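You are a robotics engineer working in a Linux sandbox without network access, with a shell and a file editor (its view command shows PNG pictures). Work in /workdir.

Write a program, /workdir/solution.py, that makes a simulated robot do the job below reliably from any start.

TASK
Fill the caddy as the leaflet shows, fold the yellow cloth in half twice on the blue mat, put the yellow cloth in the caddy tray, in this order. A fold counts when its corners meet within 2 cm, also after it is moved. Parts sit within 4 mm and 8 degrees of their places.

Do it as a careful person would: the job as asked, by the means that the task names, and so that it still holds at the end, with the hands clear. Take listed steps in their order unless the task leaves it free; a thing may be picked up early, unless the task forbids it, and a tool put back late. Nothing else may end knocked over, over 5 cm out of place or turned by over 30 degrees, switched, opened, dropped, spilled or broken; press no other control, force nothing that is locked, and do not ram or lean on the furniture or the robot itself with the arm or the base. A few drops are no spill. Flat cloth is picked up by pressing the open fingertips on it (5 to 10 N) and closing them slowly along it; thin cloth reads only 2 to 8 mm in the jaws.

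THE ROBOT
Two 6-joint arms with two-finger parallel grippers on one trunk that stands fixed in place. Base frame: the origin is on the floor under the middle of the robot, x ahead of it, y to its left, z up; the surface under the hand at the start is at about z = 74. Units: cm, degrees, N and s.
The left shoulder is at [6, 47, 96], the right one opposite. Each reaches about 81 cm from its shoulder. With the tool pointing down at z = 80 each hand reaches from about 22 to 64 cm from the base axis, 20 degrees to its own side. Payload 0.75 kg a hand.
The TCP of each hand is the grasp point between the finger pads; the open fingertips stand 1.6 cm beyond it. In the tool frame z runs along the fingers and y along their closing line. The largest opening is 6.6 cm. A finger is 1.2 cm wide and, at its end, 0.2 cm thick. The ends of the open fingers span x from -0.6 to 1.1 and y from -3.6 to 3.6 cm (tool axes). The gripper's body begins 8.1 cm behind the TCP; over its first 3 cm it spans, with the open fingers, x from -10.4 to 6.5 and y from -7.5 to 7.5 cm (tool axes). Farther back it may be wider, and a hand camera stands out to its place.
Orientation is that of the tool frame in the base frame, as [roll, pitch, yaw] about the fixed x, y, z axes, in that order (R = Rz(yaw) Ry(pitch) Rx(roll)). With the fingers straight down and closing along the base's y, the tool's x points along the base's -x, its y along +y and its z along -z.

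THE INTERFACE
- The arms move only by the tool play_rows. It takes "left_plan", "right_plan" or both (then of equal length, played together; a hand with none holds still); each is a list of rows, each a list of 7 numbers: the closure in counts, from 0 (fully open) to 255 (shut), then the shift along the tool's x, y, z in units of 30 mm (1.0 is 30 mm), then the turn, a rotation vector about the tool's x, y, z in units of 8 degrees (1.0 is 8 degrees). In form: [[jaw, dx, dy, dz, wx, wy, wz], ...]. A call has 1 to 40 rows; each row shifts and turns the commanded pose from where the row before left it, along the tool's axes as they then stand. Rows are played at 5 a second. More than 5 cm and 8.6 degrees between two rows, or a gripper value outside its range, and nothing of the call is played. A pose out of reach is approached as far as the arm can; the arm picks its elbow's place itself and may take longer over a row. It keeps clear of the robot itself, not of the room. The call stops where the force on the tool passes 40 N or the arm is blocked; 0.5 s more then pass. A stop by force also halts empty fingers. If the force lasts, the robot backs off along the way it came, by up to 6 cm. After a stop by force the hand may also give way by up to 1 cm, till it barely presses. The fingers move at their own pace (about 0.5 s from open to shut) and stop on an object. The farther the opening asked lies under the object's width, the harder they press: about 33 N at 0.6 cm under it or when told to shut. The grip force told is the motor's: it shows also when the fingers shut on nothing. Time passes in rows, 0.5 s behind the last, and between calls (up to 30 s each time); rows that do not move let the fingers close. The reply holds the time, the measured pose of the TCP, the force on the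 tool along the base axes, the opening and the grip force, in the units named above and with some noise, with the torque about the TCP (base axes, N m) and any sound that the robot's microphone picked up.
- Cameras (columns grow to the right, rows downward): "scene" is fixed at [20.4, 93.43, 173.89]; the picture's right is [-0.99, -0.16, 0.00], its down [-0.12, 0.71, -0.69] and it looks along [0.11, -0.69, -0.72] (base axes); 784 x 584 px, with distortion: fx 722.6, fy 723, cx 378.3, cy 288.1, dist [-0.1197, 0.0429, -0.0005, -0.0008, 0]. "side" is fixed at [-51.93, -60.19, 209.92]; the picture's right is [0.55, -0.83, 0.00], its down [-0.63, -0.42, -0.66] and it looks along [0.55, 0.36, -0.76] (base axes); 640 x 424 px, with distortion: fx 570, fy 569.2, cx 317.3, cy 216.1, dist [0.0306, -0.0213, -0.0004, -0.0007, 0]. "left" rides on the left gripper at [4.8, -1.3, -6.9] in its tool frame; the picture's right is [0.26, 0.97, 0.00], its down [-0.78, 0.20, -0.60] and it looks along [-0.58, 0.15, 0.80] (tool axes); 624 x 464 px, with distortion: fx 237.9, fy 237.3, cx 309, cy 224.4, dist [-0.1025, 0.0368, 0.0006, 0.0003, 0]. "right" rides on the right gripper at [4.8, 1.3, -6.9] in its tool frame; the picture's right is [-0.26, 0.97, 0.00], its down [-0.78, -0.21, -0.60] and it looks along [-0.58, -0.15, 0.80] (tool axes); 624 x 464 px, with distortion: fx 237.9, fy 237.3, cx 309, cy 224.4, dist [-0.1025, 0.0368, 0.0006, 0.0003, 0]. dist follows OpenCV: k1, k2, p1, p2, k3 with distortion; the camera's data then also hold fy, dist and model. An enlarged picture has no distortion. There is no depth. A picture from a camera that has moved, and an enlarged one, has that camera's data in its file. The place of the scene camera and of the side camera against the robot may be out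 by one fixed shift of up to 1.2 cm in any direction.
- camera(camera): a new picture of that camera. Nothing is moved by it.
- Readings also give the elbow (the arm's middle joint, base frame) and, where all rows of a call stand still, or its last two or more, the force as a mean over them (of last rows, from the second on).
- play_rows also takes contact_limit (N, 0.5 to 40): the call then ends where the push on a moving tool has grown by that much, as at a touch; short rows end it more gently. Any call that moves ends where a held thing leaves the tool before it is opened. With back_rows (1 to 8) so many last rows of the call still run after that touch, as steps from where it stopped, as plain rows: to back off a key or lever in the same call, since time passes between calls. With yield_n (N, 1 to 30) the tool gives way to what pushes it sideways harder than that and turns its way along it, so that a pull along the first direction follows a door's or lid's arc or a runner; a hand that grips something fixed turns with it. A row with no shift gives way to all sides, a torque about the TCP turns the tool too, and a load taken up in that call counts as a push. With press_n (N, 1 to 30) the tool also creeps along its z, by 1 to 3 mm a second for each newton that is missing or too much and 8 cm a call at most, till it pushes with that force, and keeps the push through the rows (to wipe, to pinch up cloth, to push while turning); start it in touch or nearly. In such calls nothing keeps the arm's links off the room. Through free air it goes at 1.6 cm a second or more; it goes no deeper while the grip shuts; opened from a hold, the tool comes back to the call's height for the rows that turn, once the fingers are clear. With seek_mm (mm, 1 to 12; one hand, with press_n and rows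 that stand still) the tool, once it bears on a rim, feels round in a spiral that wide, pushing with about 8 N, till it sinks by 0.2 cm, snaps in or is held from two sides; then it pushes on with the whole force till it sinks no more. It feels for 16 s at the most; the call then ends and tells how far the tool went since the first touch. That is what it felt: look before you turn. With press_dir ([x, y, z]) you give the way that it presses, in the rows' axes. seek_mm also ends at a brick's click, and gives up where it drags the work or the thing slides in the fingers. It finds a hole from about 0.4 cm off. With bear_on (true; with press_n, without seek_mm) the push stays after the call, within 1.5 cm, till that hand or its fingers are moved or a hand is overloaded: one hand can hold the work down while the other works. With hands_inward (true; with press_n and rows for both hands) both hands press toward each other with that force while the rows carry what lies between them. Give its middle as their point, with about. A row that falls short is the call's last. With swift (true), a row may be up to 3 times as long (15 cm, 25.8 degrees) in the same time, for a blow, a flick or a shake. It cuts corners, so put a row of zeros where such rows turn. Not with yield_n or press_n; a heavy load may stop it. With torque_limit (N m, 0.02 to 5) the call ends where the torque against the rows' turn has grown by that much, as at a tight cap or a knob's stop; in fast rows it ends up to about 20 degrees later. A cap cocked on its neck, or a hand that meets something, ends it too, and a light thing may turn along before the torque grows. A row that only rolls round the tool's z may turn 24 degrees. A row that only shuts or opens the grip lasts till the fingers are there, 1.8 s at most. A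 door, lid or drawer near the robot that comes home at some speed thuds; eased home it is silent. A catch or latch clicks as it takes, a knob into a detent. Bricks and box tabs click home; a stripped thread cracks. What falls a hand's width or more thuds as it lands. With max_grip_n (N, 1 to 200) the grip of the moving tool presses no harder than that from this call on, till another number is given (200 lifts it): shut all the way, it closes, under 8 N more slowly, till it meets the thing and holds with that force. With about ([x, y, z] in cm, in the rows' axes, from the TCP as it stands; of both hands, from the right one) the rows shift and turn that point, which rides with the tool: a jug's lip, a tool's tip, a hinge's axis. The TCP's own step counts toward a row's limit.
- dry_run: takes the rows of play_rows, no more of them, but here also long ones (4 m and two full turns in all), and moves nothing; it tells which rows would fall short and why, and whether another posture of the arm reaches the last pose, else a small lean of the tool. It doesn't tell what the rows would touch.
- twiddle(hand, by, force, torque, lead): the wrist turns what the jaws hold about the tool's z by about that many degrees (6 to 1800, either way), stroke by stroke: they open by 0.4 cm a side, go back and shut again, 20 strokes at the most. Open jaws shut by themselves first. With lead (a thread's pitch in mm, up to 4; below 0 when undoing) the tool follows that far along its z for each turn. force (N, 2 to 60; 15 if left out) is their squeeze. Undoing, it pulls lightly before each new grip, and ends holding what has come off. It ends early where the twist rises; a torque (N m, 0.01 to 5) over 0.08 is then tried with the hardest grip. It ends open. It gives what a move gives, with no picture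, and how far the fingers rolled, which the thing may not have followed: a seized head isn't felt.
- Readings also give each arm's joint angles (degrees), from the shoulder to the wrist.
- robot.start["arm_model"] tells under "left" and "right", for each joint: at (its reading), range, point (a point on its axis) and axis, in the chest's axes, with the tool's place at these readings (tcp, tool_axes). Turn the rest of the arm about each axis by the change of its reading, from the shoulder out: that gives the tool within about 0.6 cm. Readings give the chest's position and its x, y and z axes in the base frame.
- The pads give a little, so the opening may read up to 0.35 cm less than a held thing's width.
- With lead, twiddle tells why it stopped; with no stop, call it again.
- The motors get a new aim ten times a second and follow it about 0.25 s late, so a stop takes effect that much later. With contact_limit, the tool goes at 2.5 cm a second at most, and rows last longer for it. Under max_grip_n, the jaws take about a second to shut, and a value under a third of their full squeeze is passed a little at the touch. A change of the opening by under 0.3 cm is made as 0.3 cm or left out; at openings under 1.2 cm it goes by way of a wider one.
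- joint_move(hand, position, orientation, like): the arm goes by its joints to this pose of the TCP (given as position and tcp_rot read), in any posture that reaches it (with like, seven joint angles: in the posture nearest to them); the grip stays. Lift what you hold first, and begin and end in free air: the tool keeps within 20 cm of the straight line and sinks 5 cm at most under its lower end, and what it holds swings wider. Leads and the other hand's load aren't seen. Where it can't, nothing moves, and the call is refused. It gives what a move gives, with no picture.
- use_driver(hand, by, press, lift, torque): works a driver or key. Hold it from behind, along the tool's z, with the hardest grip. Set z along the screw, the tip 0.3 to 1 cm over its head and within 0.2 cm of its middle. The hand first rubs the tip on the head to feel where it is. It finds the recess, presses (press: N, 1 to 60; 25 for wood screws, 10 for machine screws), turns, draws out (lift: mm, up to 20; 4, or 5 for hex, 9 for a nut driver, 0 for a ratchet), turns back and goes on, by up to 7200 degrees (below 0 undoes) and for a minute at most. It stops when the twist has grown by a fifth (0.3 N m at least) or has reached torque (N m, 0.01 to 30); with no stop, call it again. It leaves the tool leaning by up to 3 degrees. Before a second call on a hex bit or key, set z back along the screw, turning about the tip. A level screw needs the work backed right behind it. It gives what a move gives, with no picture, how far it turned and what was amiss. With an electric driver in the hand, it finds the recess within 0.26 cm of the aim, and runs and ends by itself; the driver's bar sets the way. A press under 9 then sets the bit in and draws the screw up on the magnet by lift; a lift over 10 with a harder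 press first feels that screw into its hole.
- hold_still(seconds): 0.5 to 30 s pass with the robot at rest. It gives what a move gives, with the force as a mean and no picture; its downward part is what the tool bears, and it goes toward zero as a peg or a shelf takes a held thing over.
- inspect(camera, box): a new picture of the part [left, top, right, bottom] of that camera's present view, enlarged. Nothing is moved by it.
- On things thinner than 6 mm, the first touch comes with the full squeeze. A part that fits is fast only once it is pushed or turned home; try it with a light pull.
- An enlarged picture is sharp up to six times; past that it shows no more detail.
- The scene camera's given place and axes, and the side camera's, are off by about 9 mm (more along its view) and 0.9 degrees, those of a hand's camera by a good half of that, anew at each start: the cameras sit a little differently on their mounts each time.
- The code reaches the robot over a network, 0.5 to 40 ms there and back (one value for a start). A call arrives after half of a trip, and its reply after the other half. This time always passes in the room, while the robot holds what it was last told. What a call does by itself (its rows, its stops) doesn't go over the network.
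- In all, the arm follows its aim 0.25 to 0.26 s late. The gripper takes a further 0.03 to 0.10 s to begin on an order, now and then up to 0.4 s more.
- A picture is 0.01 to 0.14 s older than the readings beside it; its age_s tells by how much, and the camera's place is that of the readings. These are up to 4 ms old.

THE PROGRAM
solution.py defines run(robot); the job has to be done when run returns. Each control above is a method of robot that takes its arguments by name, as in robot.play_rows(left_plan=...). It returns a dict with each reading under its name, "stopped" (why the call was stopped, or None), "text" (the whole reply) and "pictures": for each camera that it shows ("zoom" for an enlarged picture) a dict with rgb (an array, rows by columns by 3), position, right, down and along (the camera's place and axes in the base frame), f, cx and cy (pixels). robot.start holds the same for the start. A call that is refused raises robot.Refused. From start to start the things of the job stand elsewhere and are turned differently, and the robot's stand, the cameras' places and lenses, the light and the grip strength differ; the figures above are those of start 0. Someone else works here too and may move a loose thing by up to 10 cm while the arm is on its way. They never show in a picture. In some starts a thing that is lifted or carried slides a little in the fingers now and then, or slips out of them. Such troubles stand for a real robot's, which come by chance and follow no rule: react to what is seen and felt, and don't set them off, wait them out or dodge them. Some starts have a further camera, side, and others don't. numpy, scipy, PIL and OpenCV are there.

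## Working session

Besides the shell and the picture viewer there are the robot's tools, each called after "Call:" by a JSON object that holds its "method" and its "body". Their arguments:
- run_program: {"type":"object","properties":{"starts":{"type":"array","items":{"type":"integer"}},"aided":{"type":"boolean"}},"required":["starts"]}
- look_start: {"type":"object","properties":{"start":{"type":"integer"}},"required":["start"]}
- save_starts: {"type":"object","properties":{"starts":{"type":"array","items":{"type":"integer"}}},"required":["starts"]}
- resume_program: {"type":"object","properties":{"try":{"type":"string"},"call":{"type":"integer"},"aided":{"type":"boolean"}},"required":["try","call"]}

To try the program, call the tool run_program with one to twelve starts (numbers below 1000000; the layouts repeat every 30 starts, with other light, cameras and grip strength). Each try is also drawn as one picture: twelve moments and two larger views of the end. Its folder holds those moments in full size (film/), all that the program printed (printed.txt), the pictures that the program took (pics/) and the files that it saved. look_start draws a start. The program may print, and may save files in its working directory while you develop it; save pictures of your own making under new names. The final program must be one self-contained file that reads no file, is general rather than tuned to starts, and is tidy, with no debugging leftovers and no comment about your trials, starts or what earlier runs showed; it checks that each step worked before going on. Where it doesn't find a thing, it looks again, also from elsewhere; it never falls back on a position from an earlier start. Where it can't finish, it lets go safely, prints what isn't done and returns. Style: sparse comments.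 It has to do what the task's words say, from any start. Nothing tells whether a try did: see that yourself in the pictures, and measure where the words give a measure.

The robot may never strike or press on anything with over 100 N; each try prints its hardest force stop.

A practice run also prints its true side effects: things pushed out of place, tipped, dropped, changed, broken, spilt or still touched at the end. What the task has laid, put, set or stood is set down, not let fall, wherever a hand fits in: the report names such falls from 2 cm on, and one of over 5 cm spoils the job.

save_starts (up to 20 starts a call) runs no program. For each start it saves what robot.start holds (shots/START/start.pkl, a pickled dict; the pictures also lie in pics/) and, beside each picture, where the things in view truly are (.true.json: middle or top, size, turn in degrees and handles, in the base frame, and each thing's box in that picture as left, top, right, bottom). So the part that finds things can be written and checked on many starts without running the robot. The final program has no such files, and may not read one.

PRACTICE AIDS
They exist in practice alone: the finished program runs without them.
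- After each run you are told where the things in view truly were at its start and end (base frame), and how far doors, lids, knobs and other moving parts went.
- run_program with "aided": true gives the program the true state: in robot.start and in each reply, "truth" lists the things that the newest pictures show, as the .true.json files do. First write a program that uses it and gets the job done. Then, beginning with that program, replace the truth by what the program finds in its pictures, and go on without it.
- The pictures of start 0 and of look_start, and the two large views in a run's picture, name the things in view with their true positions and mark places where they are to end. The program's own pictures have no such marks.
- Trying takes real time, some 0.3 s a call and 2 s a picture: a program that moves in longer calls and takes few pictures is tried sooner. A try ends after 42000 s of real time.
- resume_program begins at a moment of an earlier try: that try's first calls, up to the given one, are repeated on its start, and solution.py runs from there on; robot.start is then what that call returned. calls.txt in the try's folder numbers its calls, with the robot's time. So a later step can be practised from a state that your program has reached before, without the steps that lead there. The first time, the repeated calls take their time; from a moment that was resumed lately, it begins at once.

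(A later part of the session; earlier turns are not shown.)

```bash
cd /workdir && wc -l src/*.py dev/*.py
```

```text
   327 src/p1_core.py
   114 src/p2_view.py
   271 src/p3_survey.py
   119 src/p4_items.py
    78 src/p4b_table.py
   255 src/p5_caddy.py
   274 src/p6_cloth.py
   553 src/p7_fold.py
    20 dev/bench.py
    31 dev/bk.py
    26 dev/c1.py
    43 dev/c1x.py
    30 dev/c2x.py
    22 dev/cc.py
     9 dev/cd.py
    16 dev/ci.py
   147 dev/cl.py
    13 dev/cov.py
     4 dev/cr.py
    18 dev/cs.py
    16 dev/cs2.py
    12 dev/ct.py
    13 dev/cu.py
    20 dev/cy.py
    32 dev/e1.py
    31 dev/e2.py
    26 dev/e3.py
     8 dev/ed.py
    48 dev/ex.py
    17 dev/f2.py
    35 dev/f2x.py
    11 dev/fa.py
    57 dev/fake.py
    12 dev/fe.py
    10 dev/fell.py
    14 dev/fh.py
    18 dev/fl.py
    21 dev/fric.py
    14 dev/g2.py
    13 dev/gr.py
    18 dev/hg.py
    53 dev/hook.py
    13 dev/ic.py
    25 dev/ie.py
    10 dev/it.py
    12 dev/jumps.py
    53 dev/kin.py
    31 dev/kin2.py
     9 dev/lc.py
    65 dev/lf.py
     3 dev/lf0.py
    35 dev/lib0.py
    12 dev/lint.py
    25 dev/meas1.py
    17 dev/mont.py
    11 dev/ms.py
    16 dev/nc.py
    40 dev/off.py
     6 dev/pg.py
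    10 dev/pics.py
    10 dev/plans.py
    22 dev/rc.py
    10 dev/res.py
    12 dev/rs.py
    13 dev/s1.py
    13 dev/s2.py
    13 dev/s3.py
     5 dev/st.py
     5 dev/st37.py
     5 dev/st55.py
     7 dev/state.py
    41 dev/sx.py
     8 dev/t1.py
    15 dev/t10.py
    11 dev/t11.py
     7 dev/t12.py
    12 dev/t13.py
    19 dev/t14.py
     7 dev/t2.py
    15 dev/t3.py
    17 dev/t4.py
    13 dev/t5.py
    13 dev/t6.py
     8 dev/t7.py
     9 dev/t8.py
    16 dev/t9.py
    12 dev/te.py
    16 dev/tg.py
    15 dev/tp.py
    15 dev/tr.py
   100 dev/trk.py
    10 dev/truth.py
    15 dev/tt.py
     4 dev/tv.py
    11 dev/vw.py
    13 dev/x1.py
    20 dev/x2.py
    10 dev/x3.py
     9 dev/x4.py
     6 dev/x5.py
    22 dev/x6.py
    19 dev/x7.py
     6 dev/xe.py
     4 dev/xf.py
    10 dev/xl.py
     6 dev/xl2.py
     4 dev/xs.py
    15 dev/y1.py
     4 dev/y2.py
    12 dev/zm.py
     9 dev/zs.py
  3955 total
```

```bash
cd /workdir && cat src/p7_fold.py
```

```text
# ---------------------------------------------------------------- folding

# The strip's way down (short of its place, height). Its edges drag before the rest lands, which keeps them together.
LANDING = np.array([(-23, 14.5), (-21, 12.6), (-18, 11.2), (-12, 10.4), (-6, 4.5), (-2.5, 2), (0, 1.5)])


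def round_edge(stops):
    """Stops (distance, elevation) from the front edge of the robot's own stand, as x from it and z over the mat."""
    return [(0, STAND_TOP - MAT_TOP) + distance * heading(180 - elevation) for distance, elevation in stops]


def bending(hang):
    """Distances and elevations from an edge that bend a cloth over it this far below the grip."""
    free = np.hypot(hang + 3, 9), 90 + bearing(np.array([hang + 3, 9]))
    return [free, *[(hang, elevation) for elevation in (90, 65, 40, 20, 40, 65, 90)], free]


class Folding:
    """The bench is where both hands can spread the cloth: x runs away from its near right corner, y to the left."""

    def __init__(self, table):
        self.table, self.left, self.right = table, table.left, table.right
        left, right = self.left, self.right
        self.bench = self.choose_place(
            (CLOTH, CLOTH), [(right, (0, 0), 67), (right, (15, -12), 63), (right, (21, 0), 77),
                             (left, (25, 16), 70), (left, (9, 15), 58)], [(-11, 0), (-10, CLOTH)])
        self.yaw = self.bench[2]
        self.ahead, self.across = heading(self.yaw), heading(self.yaw + 90)
        most = int(bearing(left.outward(self.at(2, 12)))) + 40
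        self.quarter = self.choose_place((CLOTH / 2, CLOTH / 2), [(right, (13, 2), 72)], [(-10.5, 0)], (most - 15, most))
        self.splays = {left: -60, right: np.interp(norm(self.quarter[:2] - right.shoulder[:2]), (52, 68), (38, 60))}
        self.tray = np.r_[placed(table.caddy, [0, TRAY_ROW]), table.caddy[2]]
        self.tried = []

    def choose_place(self, size, reaches, overhangs, yaws=(-15, 22)):
        """Where a cloth of this size had best have its near right corner.

        Reaches are points that an arm must get to, each with its greatest distance from the shoulder.
        Overhangs are points that must stay in front of the robot's stand.
        """
        mat, caddy, options = self.table.mat, self.table.caddy, []
        spots = grid(mat[:2] - np.divide(size, 2), 22, 1.0).reshape(-1, 1, 2)
        for yaw in range(*yaws, 3):
            def at(points):
                return spots + placed(np.array([0, 0, yaw]), points)

            rim = at(np.linspace(CORNERS, np.roll(CORNERS, 1, 0), 4, endpoint=False).reshape(-1, 2) * size / CLOTH)
            off_mat = outside(mat, MAT_SIZE, rim)
            beyond = np.hstack([norm(at([point]) - arm.shoulder[:2]) - most for arm, point, most in reaches])
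            lacking = np.hstack([beyond, 24 - norm(rim - self.left.shoulder[:2]), STAND_FRONT - at(overhangs)[..., 0],
                                 2 - outside(caddy, CADDY_SIZE, rim), 4 - outside(caddy, CADDY_SIZE, spots),
                                 -MAT_SIZE[1] / 2 - local(mat, rim)[..., 1]])
            cost = (20 * np.maximum(lacking, 0).sum(-1) + 0.4 * np.maximum(off_mat + 2, 0).sum(-1)
                    + 0.12 * (np.maximum(beyond + 8, 0) ** 2).sum(-1))
            options.append((cost.min(), *spots[cost.argmin(), 0], yaw))
        return np.array(min(options)[1:])

    def at(self, x, y, z=0):
        return placed(self.bench, [x, y, MAT_TOP + z])

    def clear(self, arm, tool, room=2, hand=hand_points(2.5)):
        """The pose, raised until the hand is clear of what stands on the table."""
        options = (shifted(tool, z=z) for z in range(16))
        return next((t for t in options if self.table.room(arm, t, hand) > room), tool)

    def stand_by(self):
        arm, rest = self.right, pose((32, -28), 97, 40)
        if norm(arm.pose[:3] - rest[:3]) > 4:
            arm.move(raised(arm.pose, CLEAR - 4), raised(shifted(arm.pose, -6 * arm.outward(arm.pose)), CLEAR))
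            arm.swing(rest)

    def peer(self, arm, point, distance, turn=0):
        """Look at the point from as nearly straight above as the arm can."""
        ahead = arm.outward(point)
        point = point[:2] - 0.1 * distance * heading(bearing(ahead) + turn)
        stances = [facing(at_height(point, TABLE), distance, bearing(ahead) + turn, tilt * ahead)
                   for tilt in range(-10, 61, 5)]
        stance = next((s for s in stances if arm.reaches(s, 58)), within_reach(arm, stances[4]))
        arm.opening = arm.OPEN
        sweep({arm: [raised(arm.pose, min(stance[2], CLEAR)), self.clear(arm, stance)]}, 4)
        return look(arm)

    def find_cloth(self, near, distance=44):
        self.stand_by()
        views, patch = [], None
        for turn, elsewhere in ((0, (14, 14)), (50, (14, -10)), (-50, (14, 38)), (0, None)):
            views.append(self.peer(self.left, near, distance, turn))
            try:
                patch = Patch(views, near)
            except Trouble:
                near = elsewhere and self.at(*elsewhere)
                continue
            if patch.bare.mean() > 0.97:
                break
            near = (patch.middle + patch.rim[~patch.bare].mean(0)) / 2
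        if patch is None:
            raise Trouble("the cloth was not found")
        return patch

    def pinches(self, arm, point, ridges, count=1):
        """The best poses with both fingertips on the point, closing about square to a ridge, with their cost."""
        options = [((turn / 10) ** 2 + (tilt / 40) ** 2 + (heading(ridge) @ arm.outward(point) < -0.3), ridge + turn, tilt)
                   for ridge in ridges for turn in range(-40, 41, 8) for tilt in range(-44, 49, 4)]
        for room in (1, -0.3) if abs(outside(self.table.caddy, CADDY_SIZE, point)) > 2.2 else ():
            found = []
            for cost, yaw, tilt in sorted(options):
                tool = tilted(at_height(point, MAT_TOP), yaw, tilt)
                if (len(found) < count and arm.stretch(tool) < 60 and arm.reaches(tool, 57.5 + abs(tilt) / 18)
                        and min(self.table.room(arm, shifted(tool, z=z), hand_points(5)) for z in (0, 6)) > room):
                    found.append((cost, tool))
            if found:
                return found
        raise Trouble(f"the {arm.name} hand does not reach the cloth")

    def pinch_pair(self, aims):
        """For each arm's point and ridge, a pose that leaves room for the other hand."""
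        right, left = self.right, self.left
        rights, lefts = (self.pinches(arm, *aims[arm], 60) for arm in (right, left))
        trees = [KDTree(hand_cloud(right, tool)) for _, tool in rights]
        clouds = [np.concatenate([hand_cloud(left, shifted(tool, z=z)) for z in (0, 4, 8)]) for _, tool in lefts]
        for _, i, j in sorted((a[0] + b[0], i, j) for i, a in enumerate(rights) for j, b in enumerate(lefts)):
            if trees[i].query(clouds[j], distance_upper_bound=2.5)[0].min() > 2.5:
                return {right: rights[i][1], left: lefts[j][1]}
        raise Trouble("there is no room for both hands")

    def reaching(self, arm, point, spin, tilt):
        """The pose with the fingertips on the point and about this tilt, or None."""
        tools = (tilted(at_height(point, MAT_TOP), spin, t) for t in sorted(range(5, 49, 2), key=lambda t: abs(t - tilt)))
        return next((t for t in tools if arm.reaches(t, 59.5) and self.table.room(arm, t, hand_points(4.5)) > 0.3), None)

    def approach(self, tools):
        """Bring the hands over these poses, the left one first."""
        left, right = self.left, self.right
        if left in tools:
            sweep({left: [raised(left.pose, TABLE + 8), shifted(tools[left], z=7)]}, 4, wait=0)
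        else:
            park(left)
        if right in tools:
            right.swing(shifted(tools[right], -8 * right.outward(tools[right]), 13))
            sweep({right: [shifted(tools[right], z=7)]}, wait=0)

    def carry(self, span, *stops, step=4.5, leans=(15, 15), over=None):
        """Move both hands, this far apart, through stops (x, z) over the bench or another place."""
        left, right = self.left, self.right
        over = np.r_[self.at(0, min((CLOTH - span) / 2, 3))[:2], self.yaw] if over is None else over
        paths = {right: [], left: []}
        for (x, z), place in zip(stops, np.broadcast_to(over, (len(stops), 3))):
            across = heading(place[2] + 90)
            tool = self.clear(right, dangling(right, placed(place, [x, 0, MAT_TOP + z]), place[2] + 90, leans[0] * across), 1)
            paths[right].append(tool)
            paths[left].append(dangling(left, backed(shifted(tool, span * across), -TIP)[:3], place[2] - 90, -leans[1] * across))
        sweep(paths, step)

    def over_stand(self, span, *stops, **options):
        self.carry(span, *round_edge(stops), over=np.array([STAND_FRONT, -span / 2, 0]), **options)

    def straighten(self, span, hang, **options):
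        """A hanging edge keeps the curl of lying and would tuck under. Bending it over an edge takes that out."""
        self.over_stand(span, *bending(hang), **options)

    def put_down(self):
        """Lay whatever the hands hold on the mat and draw them back."""
        holders = [arm for arm in (self.right, self.left) if arm.opening == 0]
        if self.right not in holders:
            self.stand_by()
        elif self.left not in holders:
            park(self.left)
        span = min(norm(fingertips(self.left) - fingertips(self.right)) - 1, 24) if len(holders) == 2 else 12
        if holders:
            high = max(fingertips(arm)[2] for arm in holders) - MAT_TOP
            stops = (18, max(high, 16)), (28, max(high - 8, 16)), (24, min(high, 25)), (12, 11), (1, 3)
            try:
                sweep({arm: [self.clear(arm, dangling(arm, self.at(x, 3 + span * (arm is self.left), z),
                                                      self.yaw - 60 * arm.side)) for x, z in stops]
                       for arm in holders}, 4.5)
            finally:
                release(*holders)
            self.stand_by()

    def take_rim(self, patch):
        """The left hand pinches the cloth where it sticks out farthest."""
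        left, rim = self.left, patch.rim[::3]
        cost = (sum(norm(rim - spot) < 4 for spot in self.tried[-2:]) + ~patch.bare[::3] - norm(rim - patch.middle) / 50
                + 3 * (outside(self.table.caddy, CADDY_SIZE, rim) < 6) + 3 * (norm(rim - left.shoulder[:2]) > 66)
                + 3 * (rim[:, 0] < STAND_FRONT + 10) + 2 * (outside(self.table.mat, MAT_SIZE, rim) > 3))
        spot = rim[cost.argmin()]
        self.tried.append(spot)
        inward = patch.inward(spot)
        tool = self.pinches(left, spot + 3.5 * inward, bearing(inward) + np.arange(0, 360, 90))[0][1]
        sweep({left: [shifted(tool, z=12)]}, 4, wait=0)
        pinch({left: tool}, (3.5, 4.5, 6))

    def find_tip(self, holder, taker, near, way, back, heights):
        views = []
        for turn, z in zip((18, -18, 0), heights):
            around = way - turn * taker.side
            aim = around + 8 * taker.side
            tool = pose(near[:2] - back * heading(around), z + 0.17 * back, aim, 80 * heading(aim))
            taker.swing(self.clear(taker, tool))
            views.append(look(taker))
        return lowest_corner(views, fingertips(holder))

    def take_tip(self, holder, taker):
        """One hand lets the cloth hang and the other takes its lowest corner. Gives the length between them."""
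        def aloft(arm, y):
            point = np.array([38.0, y * arm.side, 126.0])
            return dangling(arm, point, bearing(arm.outward(point)))

        if taker.opening == 0:
            sweep({holder: [aloft(holder, 7)], taker: [aloft(taker, 7)]}, 4, wait=0)
            taker.jaws(taker.OPEN)
            sweep({taker: [aloft(taker, 24)]}, 4, wait=0)
        else:
            sweep({holder: [dangling(holder, fingertips(holder) + [0, 0, 28], holder.pose[5]), aloft(holder, 7)]},
                  4, wait=0)
        top = backed(aloft(holder, 7), -TIP)[:3]
        way = bearing(taker.outward(top)) - 42 * taker.side
        taker.opening = taker.OPEN
        tip = self.find_tip(holder, taker, top, way, 21, (95, 92, 89))
        mark('length', None, length=norm(tip - top))  # dev
        turn = wrap(way + 180 - bearing(tip - top))
        turn -= np.clip(turn, -40, 40)
        goal = top + [0, 0, 95 - tip[2]]
        if goal[2] < 110:
            raise Trouble("the cloth hangs in a bundle")
        sweep({holder: [dangling(holder, goal, holder.pose[5] + turn)]}, wait=2)
        grasp = self.find_tip(holder, taker, goal + rot([0, 0, turn]) @ (tip - top), way, 13, (94.5, 93, 91))
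        mark('tip', None, tip=grasp)  # dev
        if not 88 < grasp[2] < goal[2] - 13 or not taker.reaches(level(grasp, way), 60):
            raise Trouble("the hanging corner is out of reach")
        sweep({taker: [level(grasp, way, 7), level(grasp, way, -0.5)]}, 2)
        taker.settle(level(grasp, way, -0.5), 0.4, 2, height=0.3)
        taker.jaws(0, rows=4)
        mark('caught', taker, gap=10 * taker.gap)  # dev
        return norm(fingertips(holder) - grasp)

    def take_diagonal(self):
        """Pass the cloth from hand to hand until they hold opposite corners."""
        holder, taker = self.left, self.right
        for count in range(5):
            length = self.take_tip(holder, taker)
            if count and length > 1.12 * CLOTH:
                return length
            holder, taker = taker, holder
        raise Trouble("the cloth does not hang open")

    def lay_triangle(self, span):
        """Draw the two free corners open over an edge, and lay them down one on the other."""
        self.over_stand(span - 6, (30, 120))
        self.over_stand(span, (19, 115), (17, 60), (28, 12))
        mark('combed')  # dev
        self.over_stand(span, (33, 60), (31, 100))
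        self.carry(span, (27, 26), (20, 20), (4, 5), (1, 3), over=np.r_[self.at(0, 2)[:2], self.yaw])
        release(self.left)

    def open_triangle(self):
        """The left hand takes only the upper of the two corners and turns it up like a page."""
        left, anchor = self.left, fingertips(self.right)
        patch = Patch([self.peer(left, self.at(15, 19), 36)], self.at(14, 14))
        apex = patch.rim[patch.rim @ self.ahead > (patch.rim @ self.ahead).max() - 4]
        spot = apex.mean(0) - P['apex'] * self.ahead
        mark('trail', left, spot=spot, wide=np.ptp(apex @ self.across), far=norm(spot - anchor[:2]))  # dev
        if np.ptp(apex @ self.across) > 16 or norm(spot - anchor[:2]) < CLOTH - 11:
            raise Trouble("no corner trails behind")
        tool = self.pinches(left, spot, [self.yaw + P['ridge']])[0][1]
        sweep({left: [shifted(tool, z=12)]}, 4, wait=0)
        pinch({left: tool}, (2.8, 3.1, 3.4, 3.8, 4.2))
        edge = fingertips(left) - anchor
        sweep({left: [dangling(left, anchor + rot(at_height(-angle * self.across, 0)) @ edge, tool[5])
< truncated lines 272-305 >
...3 * (arm is self.right), arm, tool))
        if options:
            _, arm, tool = min(options, key=first)
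            side = np.sign(pose_frame(tool)[:2, 1] @ way)
            way = side * unit(pose_frame(tool)[:2, 1])
            tools = {arm: shifted(tool, -2.6 * way)}
            self.approach(tools)
            touch(tools, 1.3, 4)
            press({arm: rocking(arm, slope(arm) - 3 * side) + stroke(arm, 2.6 * way, arm.OPEN, 6)
                   + rocking(arm, 4.5 * side)}, 4)
            arm.move(shifted(arm.pose, z=4))

    def smooth_corners(self):
        """Stroke out the near corners for as long as that helps. Gives the cloth and how far each half is from flat."""
        before, near = np.array([5.5, 0, 0, 5.5]), self.at(11, 14)[:2]
        while True:
            patch = self.find_cloth(near)
            place = patch.square(patch.outline(self.yaw))
            corners = placed(place, CORNERS)
            tips = patch.nearest(corners)
            lacks = norm(corners - tips)
            off = np.abs(outside(np.r_[corners.mean(0), place[2]], CLOTH, patch.rim))
            front = np.append(off[local(place, patch.rim)[:, 0] < CREASE + 3], 0)
            mark('seen', None, lacks=lacks, off=[*np.percentile(front, (50, 98)), np.percentile(off, 98)], place=place, area=patch.area / 8.7)  # dev
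            worst = np.argmax(lacks * (lacks < before - 0.3))
            if not P['lack'] < lacks[worst] < before[worst] - 0.3 or np.median(front) > 0.5:
                return patch, max(*lacks[[0, 3]], np.percentile(front, 98)), max(*lacks, np.percentile(off, 98))
            before[worst], near = lacks[worst], placed(place, [12, 14])
            self.smooth(corners[worst], tips[worst], unit(corners[worst] - corners.mean(0)))

    def pass_crease(self, place, outline):
        """The left hand pinches the middle line's right end and passes it on. Gives the cloth's new place."""
        left, right = self.left, self.right
        way, across = place[2] + 90, heading(place[2] + 90)
        spot = placed(place, [CREASE, 5.5])
        options = ((shift, tilted(at_height(spot - (2.6 + shift) * across, MAT_TOP + 3.7), way, tilt))
                   for shift in range(12) for tilt in range(40, 61, 5))
        shift, grip = next(((s, t) for s, t in options if right.reaches(t, 59)), (None, None))
        tools = {left: self.reaching(left, spot, way - 180, 6)}
        if grip is None or tools[left] is None:
            raise Trouble("the hands do not reach the cloth")
        self.approach(tools)
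        pinch(tools, [4.5])
        offer = tilted(at_height(spot - shift * across, MAT_TOP + 5), way - 180, 35)
        sweep({left: [shifted(tools[left], z=5), offer]}, 1.5)
        grip[:3] += left.pose[:3] - offer[:3]
        right.opening = 5
        right.swing(shifted(grip, -9 * across, 10))
        sweep({right: [shifted(grip, -3 * across, 4), grip]}, 1.5)
        right.settle(grip, 0.25, 3, height=0.3)
        right.jaws(0, rows=4)
        mark('passed', right, gap=[10 * right.gap, 10 * left.gap], shift=shift, tilt=norm(grip[3:5]))  # dev
        check_hold(right)
        left.jaws(2.5)
        sweep({left: [backed(left.pose, 8)], right: [self.clear(right, shifted(grip, z=-2), 0.8)]}, 2)
        near = placed(place, [CREASE - 2, CLOTH - 8 - shift])
        patch = Patch([self.peer(left, near, 34)], near)
        moved = np.mean([patch.farthest(heading(way + turn)) for turn in (-45, 45)] - outline.tips[2:], 0)
        mark('edge', None, moved=moved)  # dev
        return place + [*moved, 0]

    def first_fold(self, patch):
        """Lift the cloth by both ends of its middle line, so that its halves hang together, and lay them on the mat."""
        arms = right, left = self.right, self.left
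        outline = patch.outline(self.yaw)
        place = patch.square(outline)
        tools = {right: self.reaching(right, placed(place, [P['crease'], 2.7]), place[2] + 90, 45)}
        if tools[right] is None:
            tools, place = {}, self.pass_crease(place, outline)
        tools[left] = self.reaching(left, placed(place, [P['crease'], CLOTH - 3]), place[2] - 90, 9)
        if tools[left] is None:
            raise Trouble("the left hand does not reach the cloth")
        self.approach(tools)
        pinch(tools, [4.5])
        sweep({arm: [shifted(arm.pose, z=MAT_TOP + 15 - fingertips(arm)[2])] for arm in arms}, 2)
        span, leans = CLOTH - 5.9, [norm(arm.pose[3:5]) for arm in arms]
        mark('hung1', None, span=norm(fingertips(left) - fingertips(right)), leans=leans)  # dev
        self.straighten(span, 7.5, leans=leans)
        self.carry(span, *(LANDING + [15, 0]), step=3, leans=leans)
        check_hold(left, right)
        mark('lay1', None)  # dev
        return span, leans

    def overhang(self, span, leans):
        """Lay the strip on the robot's stand, with its right end sticking out. Gives its outline."""
        left, right, out = self.left, self.right, P['over'] - 2.7
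        sweep({arm: [reachable(arm, shifted(arm.pose, z=z)) for z in (6, 16)] for arm in (right, left)}, 2)
        self.straighten(span, 7.5, leans=leans)
        turns = np.array([(9, -12, 0, 15), (7, -13, 30, 15), (3, -14, 60, 15)] + [(out, 8 + y, 90, z) for y, z in LANDING])
        self.carry(span, *[(0, STAND_TOP - MAT_TOP + z) for z in turns[:, 3]], step=3, leans=leans,
                   over=turns[:, :3] + [STAND_FRONT, 0, 0])
        check_hold(left, right)
        release(left, right)
        self.stand_by()
        near = np.array([STAND_FRONT - 9, 4])
        outline = Patch([self.peer(left, near - [0, 3], 50)], near, STAND_TOP + 0.4, ["dark"]).outline(0)
        mark('strip', None, sides=outline.sides, lack=norm(outline.tips - outline.corners), corners=outline.corners[1:3].ravel())  # dev
        return outline

    def take_end(self, outline):
        """Take both corners that stick out over the stand by their faces. Gives the distance between the hands."""
        paths, near = {}, outline.corners[1]
        self.left.swing(pose((26, 26), 104, -40), wait=0)
        end = Patch([self.peer(self.right, near + [0, 2], 26)], near, STAND_TOP + 0.4, ["dark"]).points
        end = end[end[:, 0] > np.percentile(end[:, 0], 90)]
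        ys = np.percentile(end[:, 1], (1, 99))
        mark('end', None, ys=ys, xs=[end[np.abs(end[:, 1] - y) < 4, 0].max() for y in ys])  # dev
        for arm, y in zip((self.right, self.left), (ys[0], max(ys[1], ys[0] + 14.3))):
            arm.opening, paths[arm] = arm.OPEN, []
            for x, z, low in ((6, 6, 0.5), (5, -4, 1), (0.7, -4, 1), (1.1, -2, 1), (1.6, -0.3, 0.8), (1.6, 0.6, 0), (P['edge'], 0.6, 0)):
                tool = flat_hold([STAND_FRONT + x, y - P['grip'] * arm.side, STAND_TOP + z], 0, 180 + 18 * low,
                                 (1 - low) * self.splays[arm] - low * 35 * arm.side, arm.OPEN)
                paths[arm].append(self.clear(arm, tool, 0.4, HAND_BODY))
            arm.swing(paths[arm][0])
        sweep({arm: path[1:3] for arm, path in paths.items()}, 2)
        mark('under', self.left)  # dev
        sweep({arm: path[3:] for arm, path in paths.items()}, 0.8)
        mark('before', self.left)  # dev
        for arm in paths:
            arm.settle(paths[arm][-1], 0.25, 2, height=0.4)
            clamp(arm)
        mark('shut', self.left, gap=[10 * arm.gap for arm in paths])  # dev
        check_hold(*paths)
        return norm(fingertips(self.left) - fingertips(self.right))

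    def carry_end(self, place, width, stops, step=2.5):
        """Move the strip's end through stops (x, z, pitch) along its open edge."""
        paths = {self.right: [], self.left: []}
        for x, z, pitch in stops:
            point = placed(place, [x, P['aside'], MAT_TOP + z])
            for arm, path in paths.items():
                path.append(self.clear(arm, reachable(arm, flat_hold(point, place[2], max(pitch, 32 * (arm is self.right)), self.splays[arm])), 0.5))
                point = backed(shifted(path[-1], (width + P['taut']) * heading(place[2] + 90)), -TIP)[:3]
        sweep(paths, step)
        check_hold(*paths)

    def second_fold(self, width):
        """Hang the strip by its end, lay half of it on the mat and bring the held corners down on the free ones."""
        left, right, hang = self.left, self.right, CLOTH - 1.6
        edge = np.array([STAND_FRONT, fingertips(right)[1] - P['aside'], 0])
        self.carry_end(edge, width, [(0, 12, 170), (0, 19, 145), (8, 21, 135), (14, 24, 125), (14, 33, 100)], 3)
        mark('up', left)  # dev
        place = self.quarter
        back = -min(9, place[0] - STAND_FRONT - 5)
        self.carry_end(place, width, [(back, hang + 3, 90)], 4)
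        mark('hung2', None)  # dev
        self.carry_end(place, width, [(back, hang, 90), (back + 3.5, hang - 1.2, 92), (back + 9, hang - 2.5, 95), (9, hang - 4.5, 98),
                                      (13, hang - 8.4, 105), (15.5, 14, 100), (13.5, 12.3, 75), (11, 10.3, 58), (9, 8.5, 45)], 2)
        corner = Patch([look(right), look(left)], place, MAT_TOP + 0.5).corner(heading(place[2] - 135), place[:2], 8)
        turn = wrap(bearing(corner.inward) - 45 - place[2])
        mark('laid', None, corner=corner.point, off=local(place, corner.point), blunt=corner.blunt, turn=turn)  # dev
        if corner.blunt > P['blunt']:
            raise Trouble("the strip's free end does not lie flat")
        target = np.r_[corner.point, place[2] + 0.7 * np.clip(turn, -20, 20)]
        self.carry_end(target, width, [(5, 5.7, 30), (P['short'], 3.3, 10), (P['short'], P['low'], 0)], 1.5)
        mark('down', left)  # dev
        unclamp(left, right)
        return self.find_square(np.r_[placed(target, [7, 7]), target[2]])

    def find_square(self, near):
        self.stand_by()
        outline = Patch([self.peer(self.left, near, 26)], near, MAT_TOP + 0.5).outline(near[2])
        mark('square', None, sides=outline.sides, lack=norm(outline.tips - outline.corners), yaw=outline.yaw)  # dev
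        if np.abs(outline.sides - CLOTH / 2).max() > P['square']:
            raise Trouble("the second fold is not even")
        return np.r_[outline.corners.mean(0), outline.yaw]

    def slide(self, arm, square, goal):
        """The open fingertips push the folded cloth to another place."""
        way, turn = goal[:2] - square[:2], wrap(goal[2] - square[2])
        far = max(square[:2], goal[:2], key=lambda point: norm(point - arm.shoulder[:2]))
        tools = {arm: shifted(self.pinches(arm, far, [bearing(arm.outward(far)) - turn / 2])[0][1], square[:2] - far, 0.5)}
        self.approach(tools)
        touch(tools, arm.OPEN, 3)
        press({arm: gliding(arm, way, turn)}, 3)
        arm.move(shifted(arm.pose, z=5))

    def launch(self, tray):
        """The folded cloth's place in front of the tray, with its closed corner toward the right hand."""
        for offset in (-19, -8.5), (-19, -7), (-19, -5), (-17, -10), (-15, -11), (-13, -13):
            spot = placed(tray, offset)
            with suppress(Trouble):
                way = self.pinches(self.right, spot + self.right.outward(spot), [bearing(spot - tray[:2])])[0][1][5]
                place = np.r_[spot + P['beak'] * heading(way), way + 135]
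                if place[0] > STAND_FRONT + 12:
                    return place
        raise Trouble("the right hand does not reach past the caddy")

    def store(self, square):
        """Pinch the folded cloth at its closed corner and draw it low over the wall, so that it trails into the tray."""
        right, tray = self.right, self.tray
        goal = self.launch(tray)
        self.slide(min(self.left, right, key=lambda arm: norm(goal[:2] - arm.shoulder[:2])), square, goal)
        square = self.find_square(goal)
        spot = square[:2] + P['beak'] * heading(square[2] + 45)
        tool = self.pinches(right, spot, [square[2] - 135])[0][1]
        self.approach({right: tool})
        pinch({right: tool}, (P['wide'], right.OPEN))
        way, stops = tray[:2] + (P['beak'] + 0.5) * unit(tray[:2] - spot) - spot, []
        turn = wrap(bearing(way) - square[2] - 40)
        for share, z in (0, P['lift'] - 1), (0.12, P['lift']), (0.3, P['lift']), (0.5, P['lift'] - 1), (0.7, 2.8), (0.85, 2.1), (1, 1.2):
            point, spin = at_height(spot + share * way, TABLE + z), tool[5] + turn * (1 - np.exp(-3 * share))
            stops.append(self.clear(right, dangling(right, point, spin, (1 - share) * tool[3:5]), 0.8))
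        sweep({right: stops}, 1.5)
        mark('drawn', right, gap=10 * right.gap)  # dev
        release(right)
        patch = Patch([self.peer(right, tray, 30)], tray, FLOOR + 0.7, ["dark"])
        over, outline = outside(tray, TRAY_SIZE, patch.rim).max(), patch.outline(bearing(way) - 45)
        mark('stored', None, over=over, area=patch.area, sides=outline.sides, lack=norm(outline.tips - outline.corners), yaw=outline.yaw - tray[2], mid=local(tray, patch.middle))  # dev
        if over > 0.5 or not 0.2 < patch.area / CLOTH ** 2 < 0.28:
            raise Trouble("the cloth does not lie folded in the tray")
        self.stand_by()

    def take_back(self):
        """Lift the cloth out of the tray and lay it on the mat."""
        right, tray = self.right, self.tray
        park(self.left)
        patch = Patch([self.peer(right, tray, 30)], tray, FLOOR + 0.7, ["dark"])
        inside = np.minimum(KDTree(patch.rim).query(patch.points)[0], -outside(tray, TRAY_SIZE, patch.points) - 2)
        if inside.max() < 1.5:
            return
        spot = patch.points[np.argmax(np.minimum(inside, 3) - norm(patch.points - placed(tray, [-12, -10])) / 100)]
        tool = shifted(self.pinches(right, spot, [bearing(right.outward(spot))])[0][1], z=0.7)
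        sweep({right: [shifted(tool, z=10)]}, 4, wait=0)
        pinch({right: tool}, (3.4, 4.5, 6))
        sweep({right: [dangling(right, at_height(placed(self.table.caddy, [u, -7]), TABLE + z), tool[5])
                       for u, z in ((-7, 12), (-14, 22))]})

    def lay_flat(self):
        """Open the cloth and turn it over until each of its halves has lain flat on the near side."""
        self.take_rim(self.find_cloth(self.at(13, 14)[:2]))
        self.lay_triangle(self.take_diagonal() - 1)
        self.open_triangle()
        self.spread(CLOTH - 3.3)
        before = np.inf
        for count in range(6):
            patch, near, whole = self.smooth_corners()
            mark('smoothed', None, near=near, whole=whole, area=patch.area / 8.7)  # dev
            if min(max(near, before), whole) < P['flat'] + 0.1 * count:
                return patch
            outline, before = patch.outline(self.yaw), near
            if patch.area < 0.55 * CLOTH ** 2 or norm(outline.tips[0] - outline.tips[3]) < 18:
                break
            self.turn_over(outline)
        raise Trouble("the cloth does not lie flat")

    def fold_and_store(self):
        strip = self.overhang(*self.first_fold(self.lay_flat()))
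        self.store(self.second_fold(self.take_end(strip)))
```

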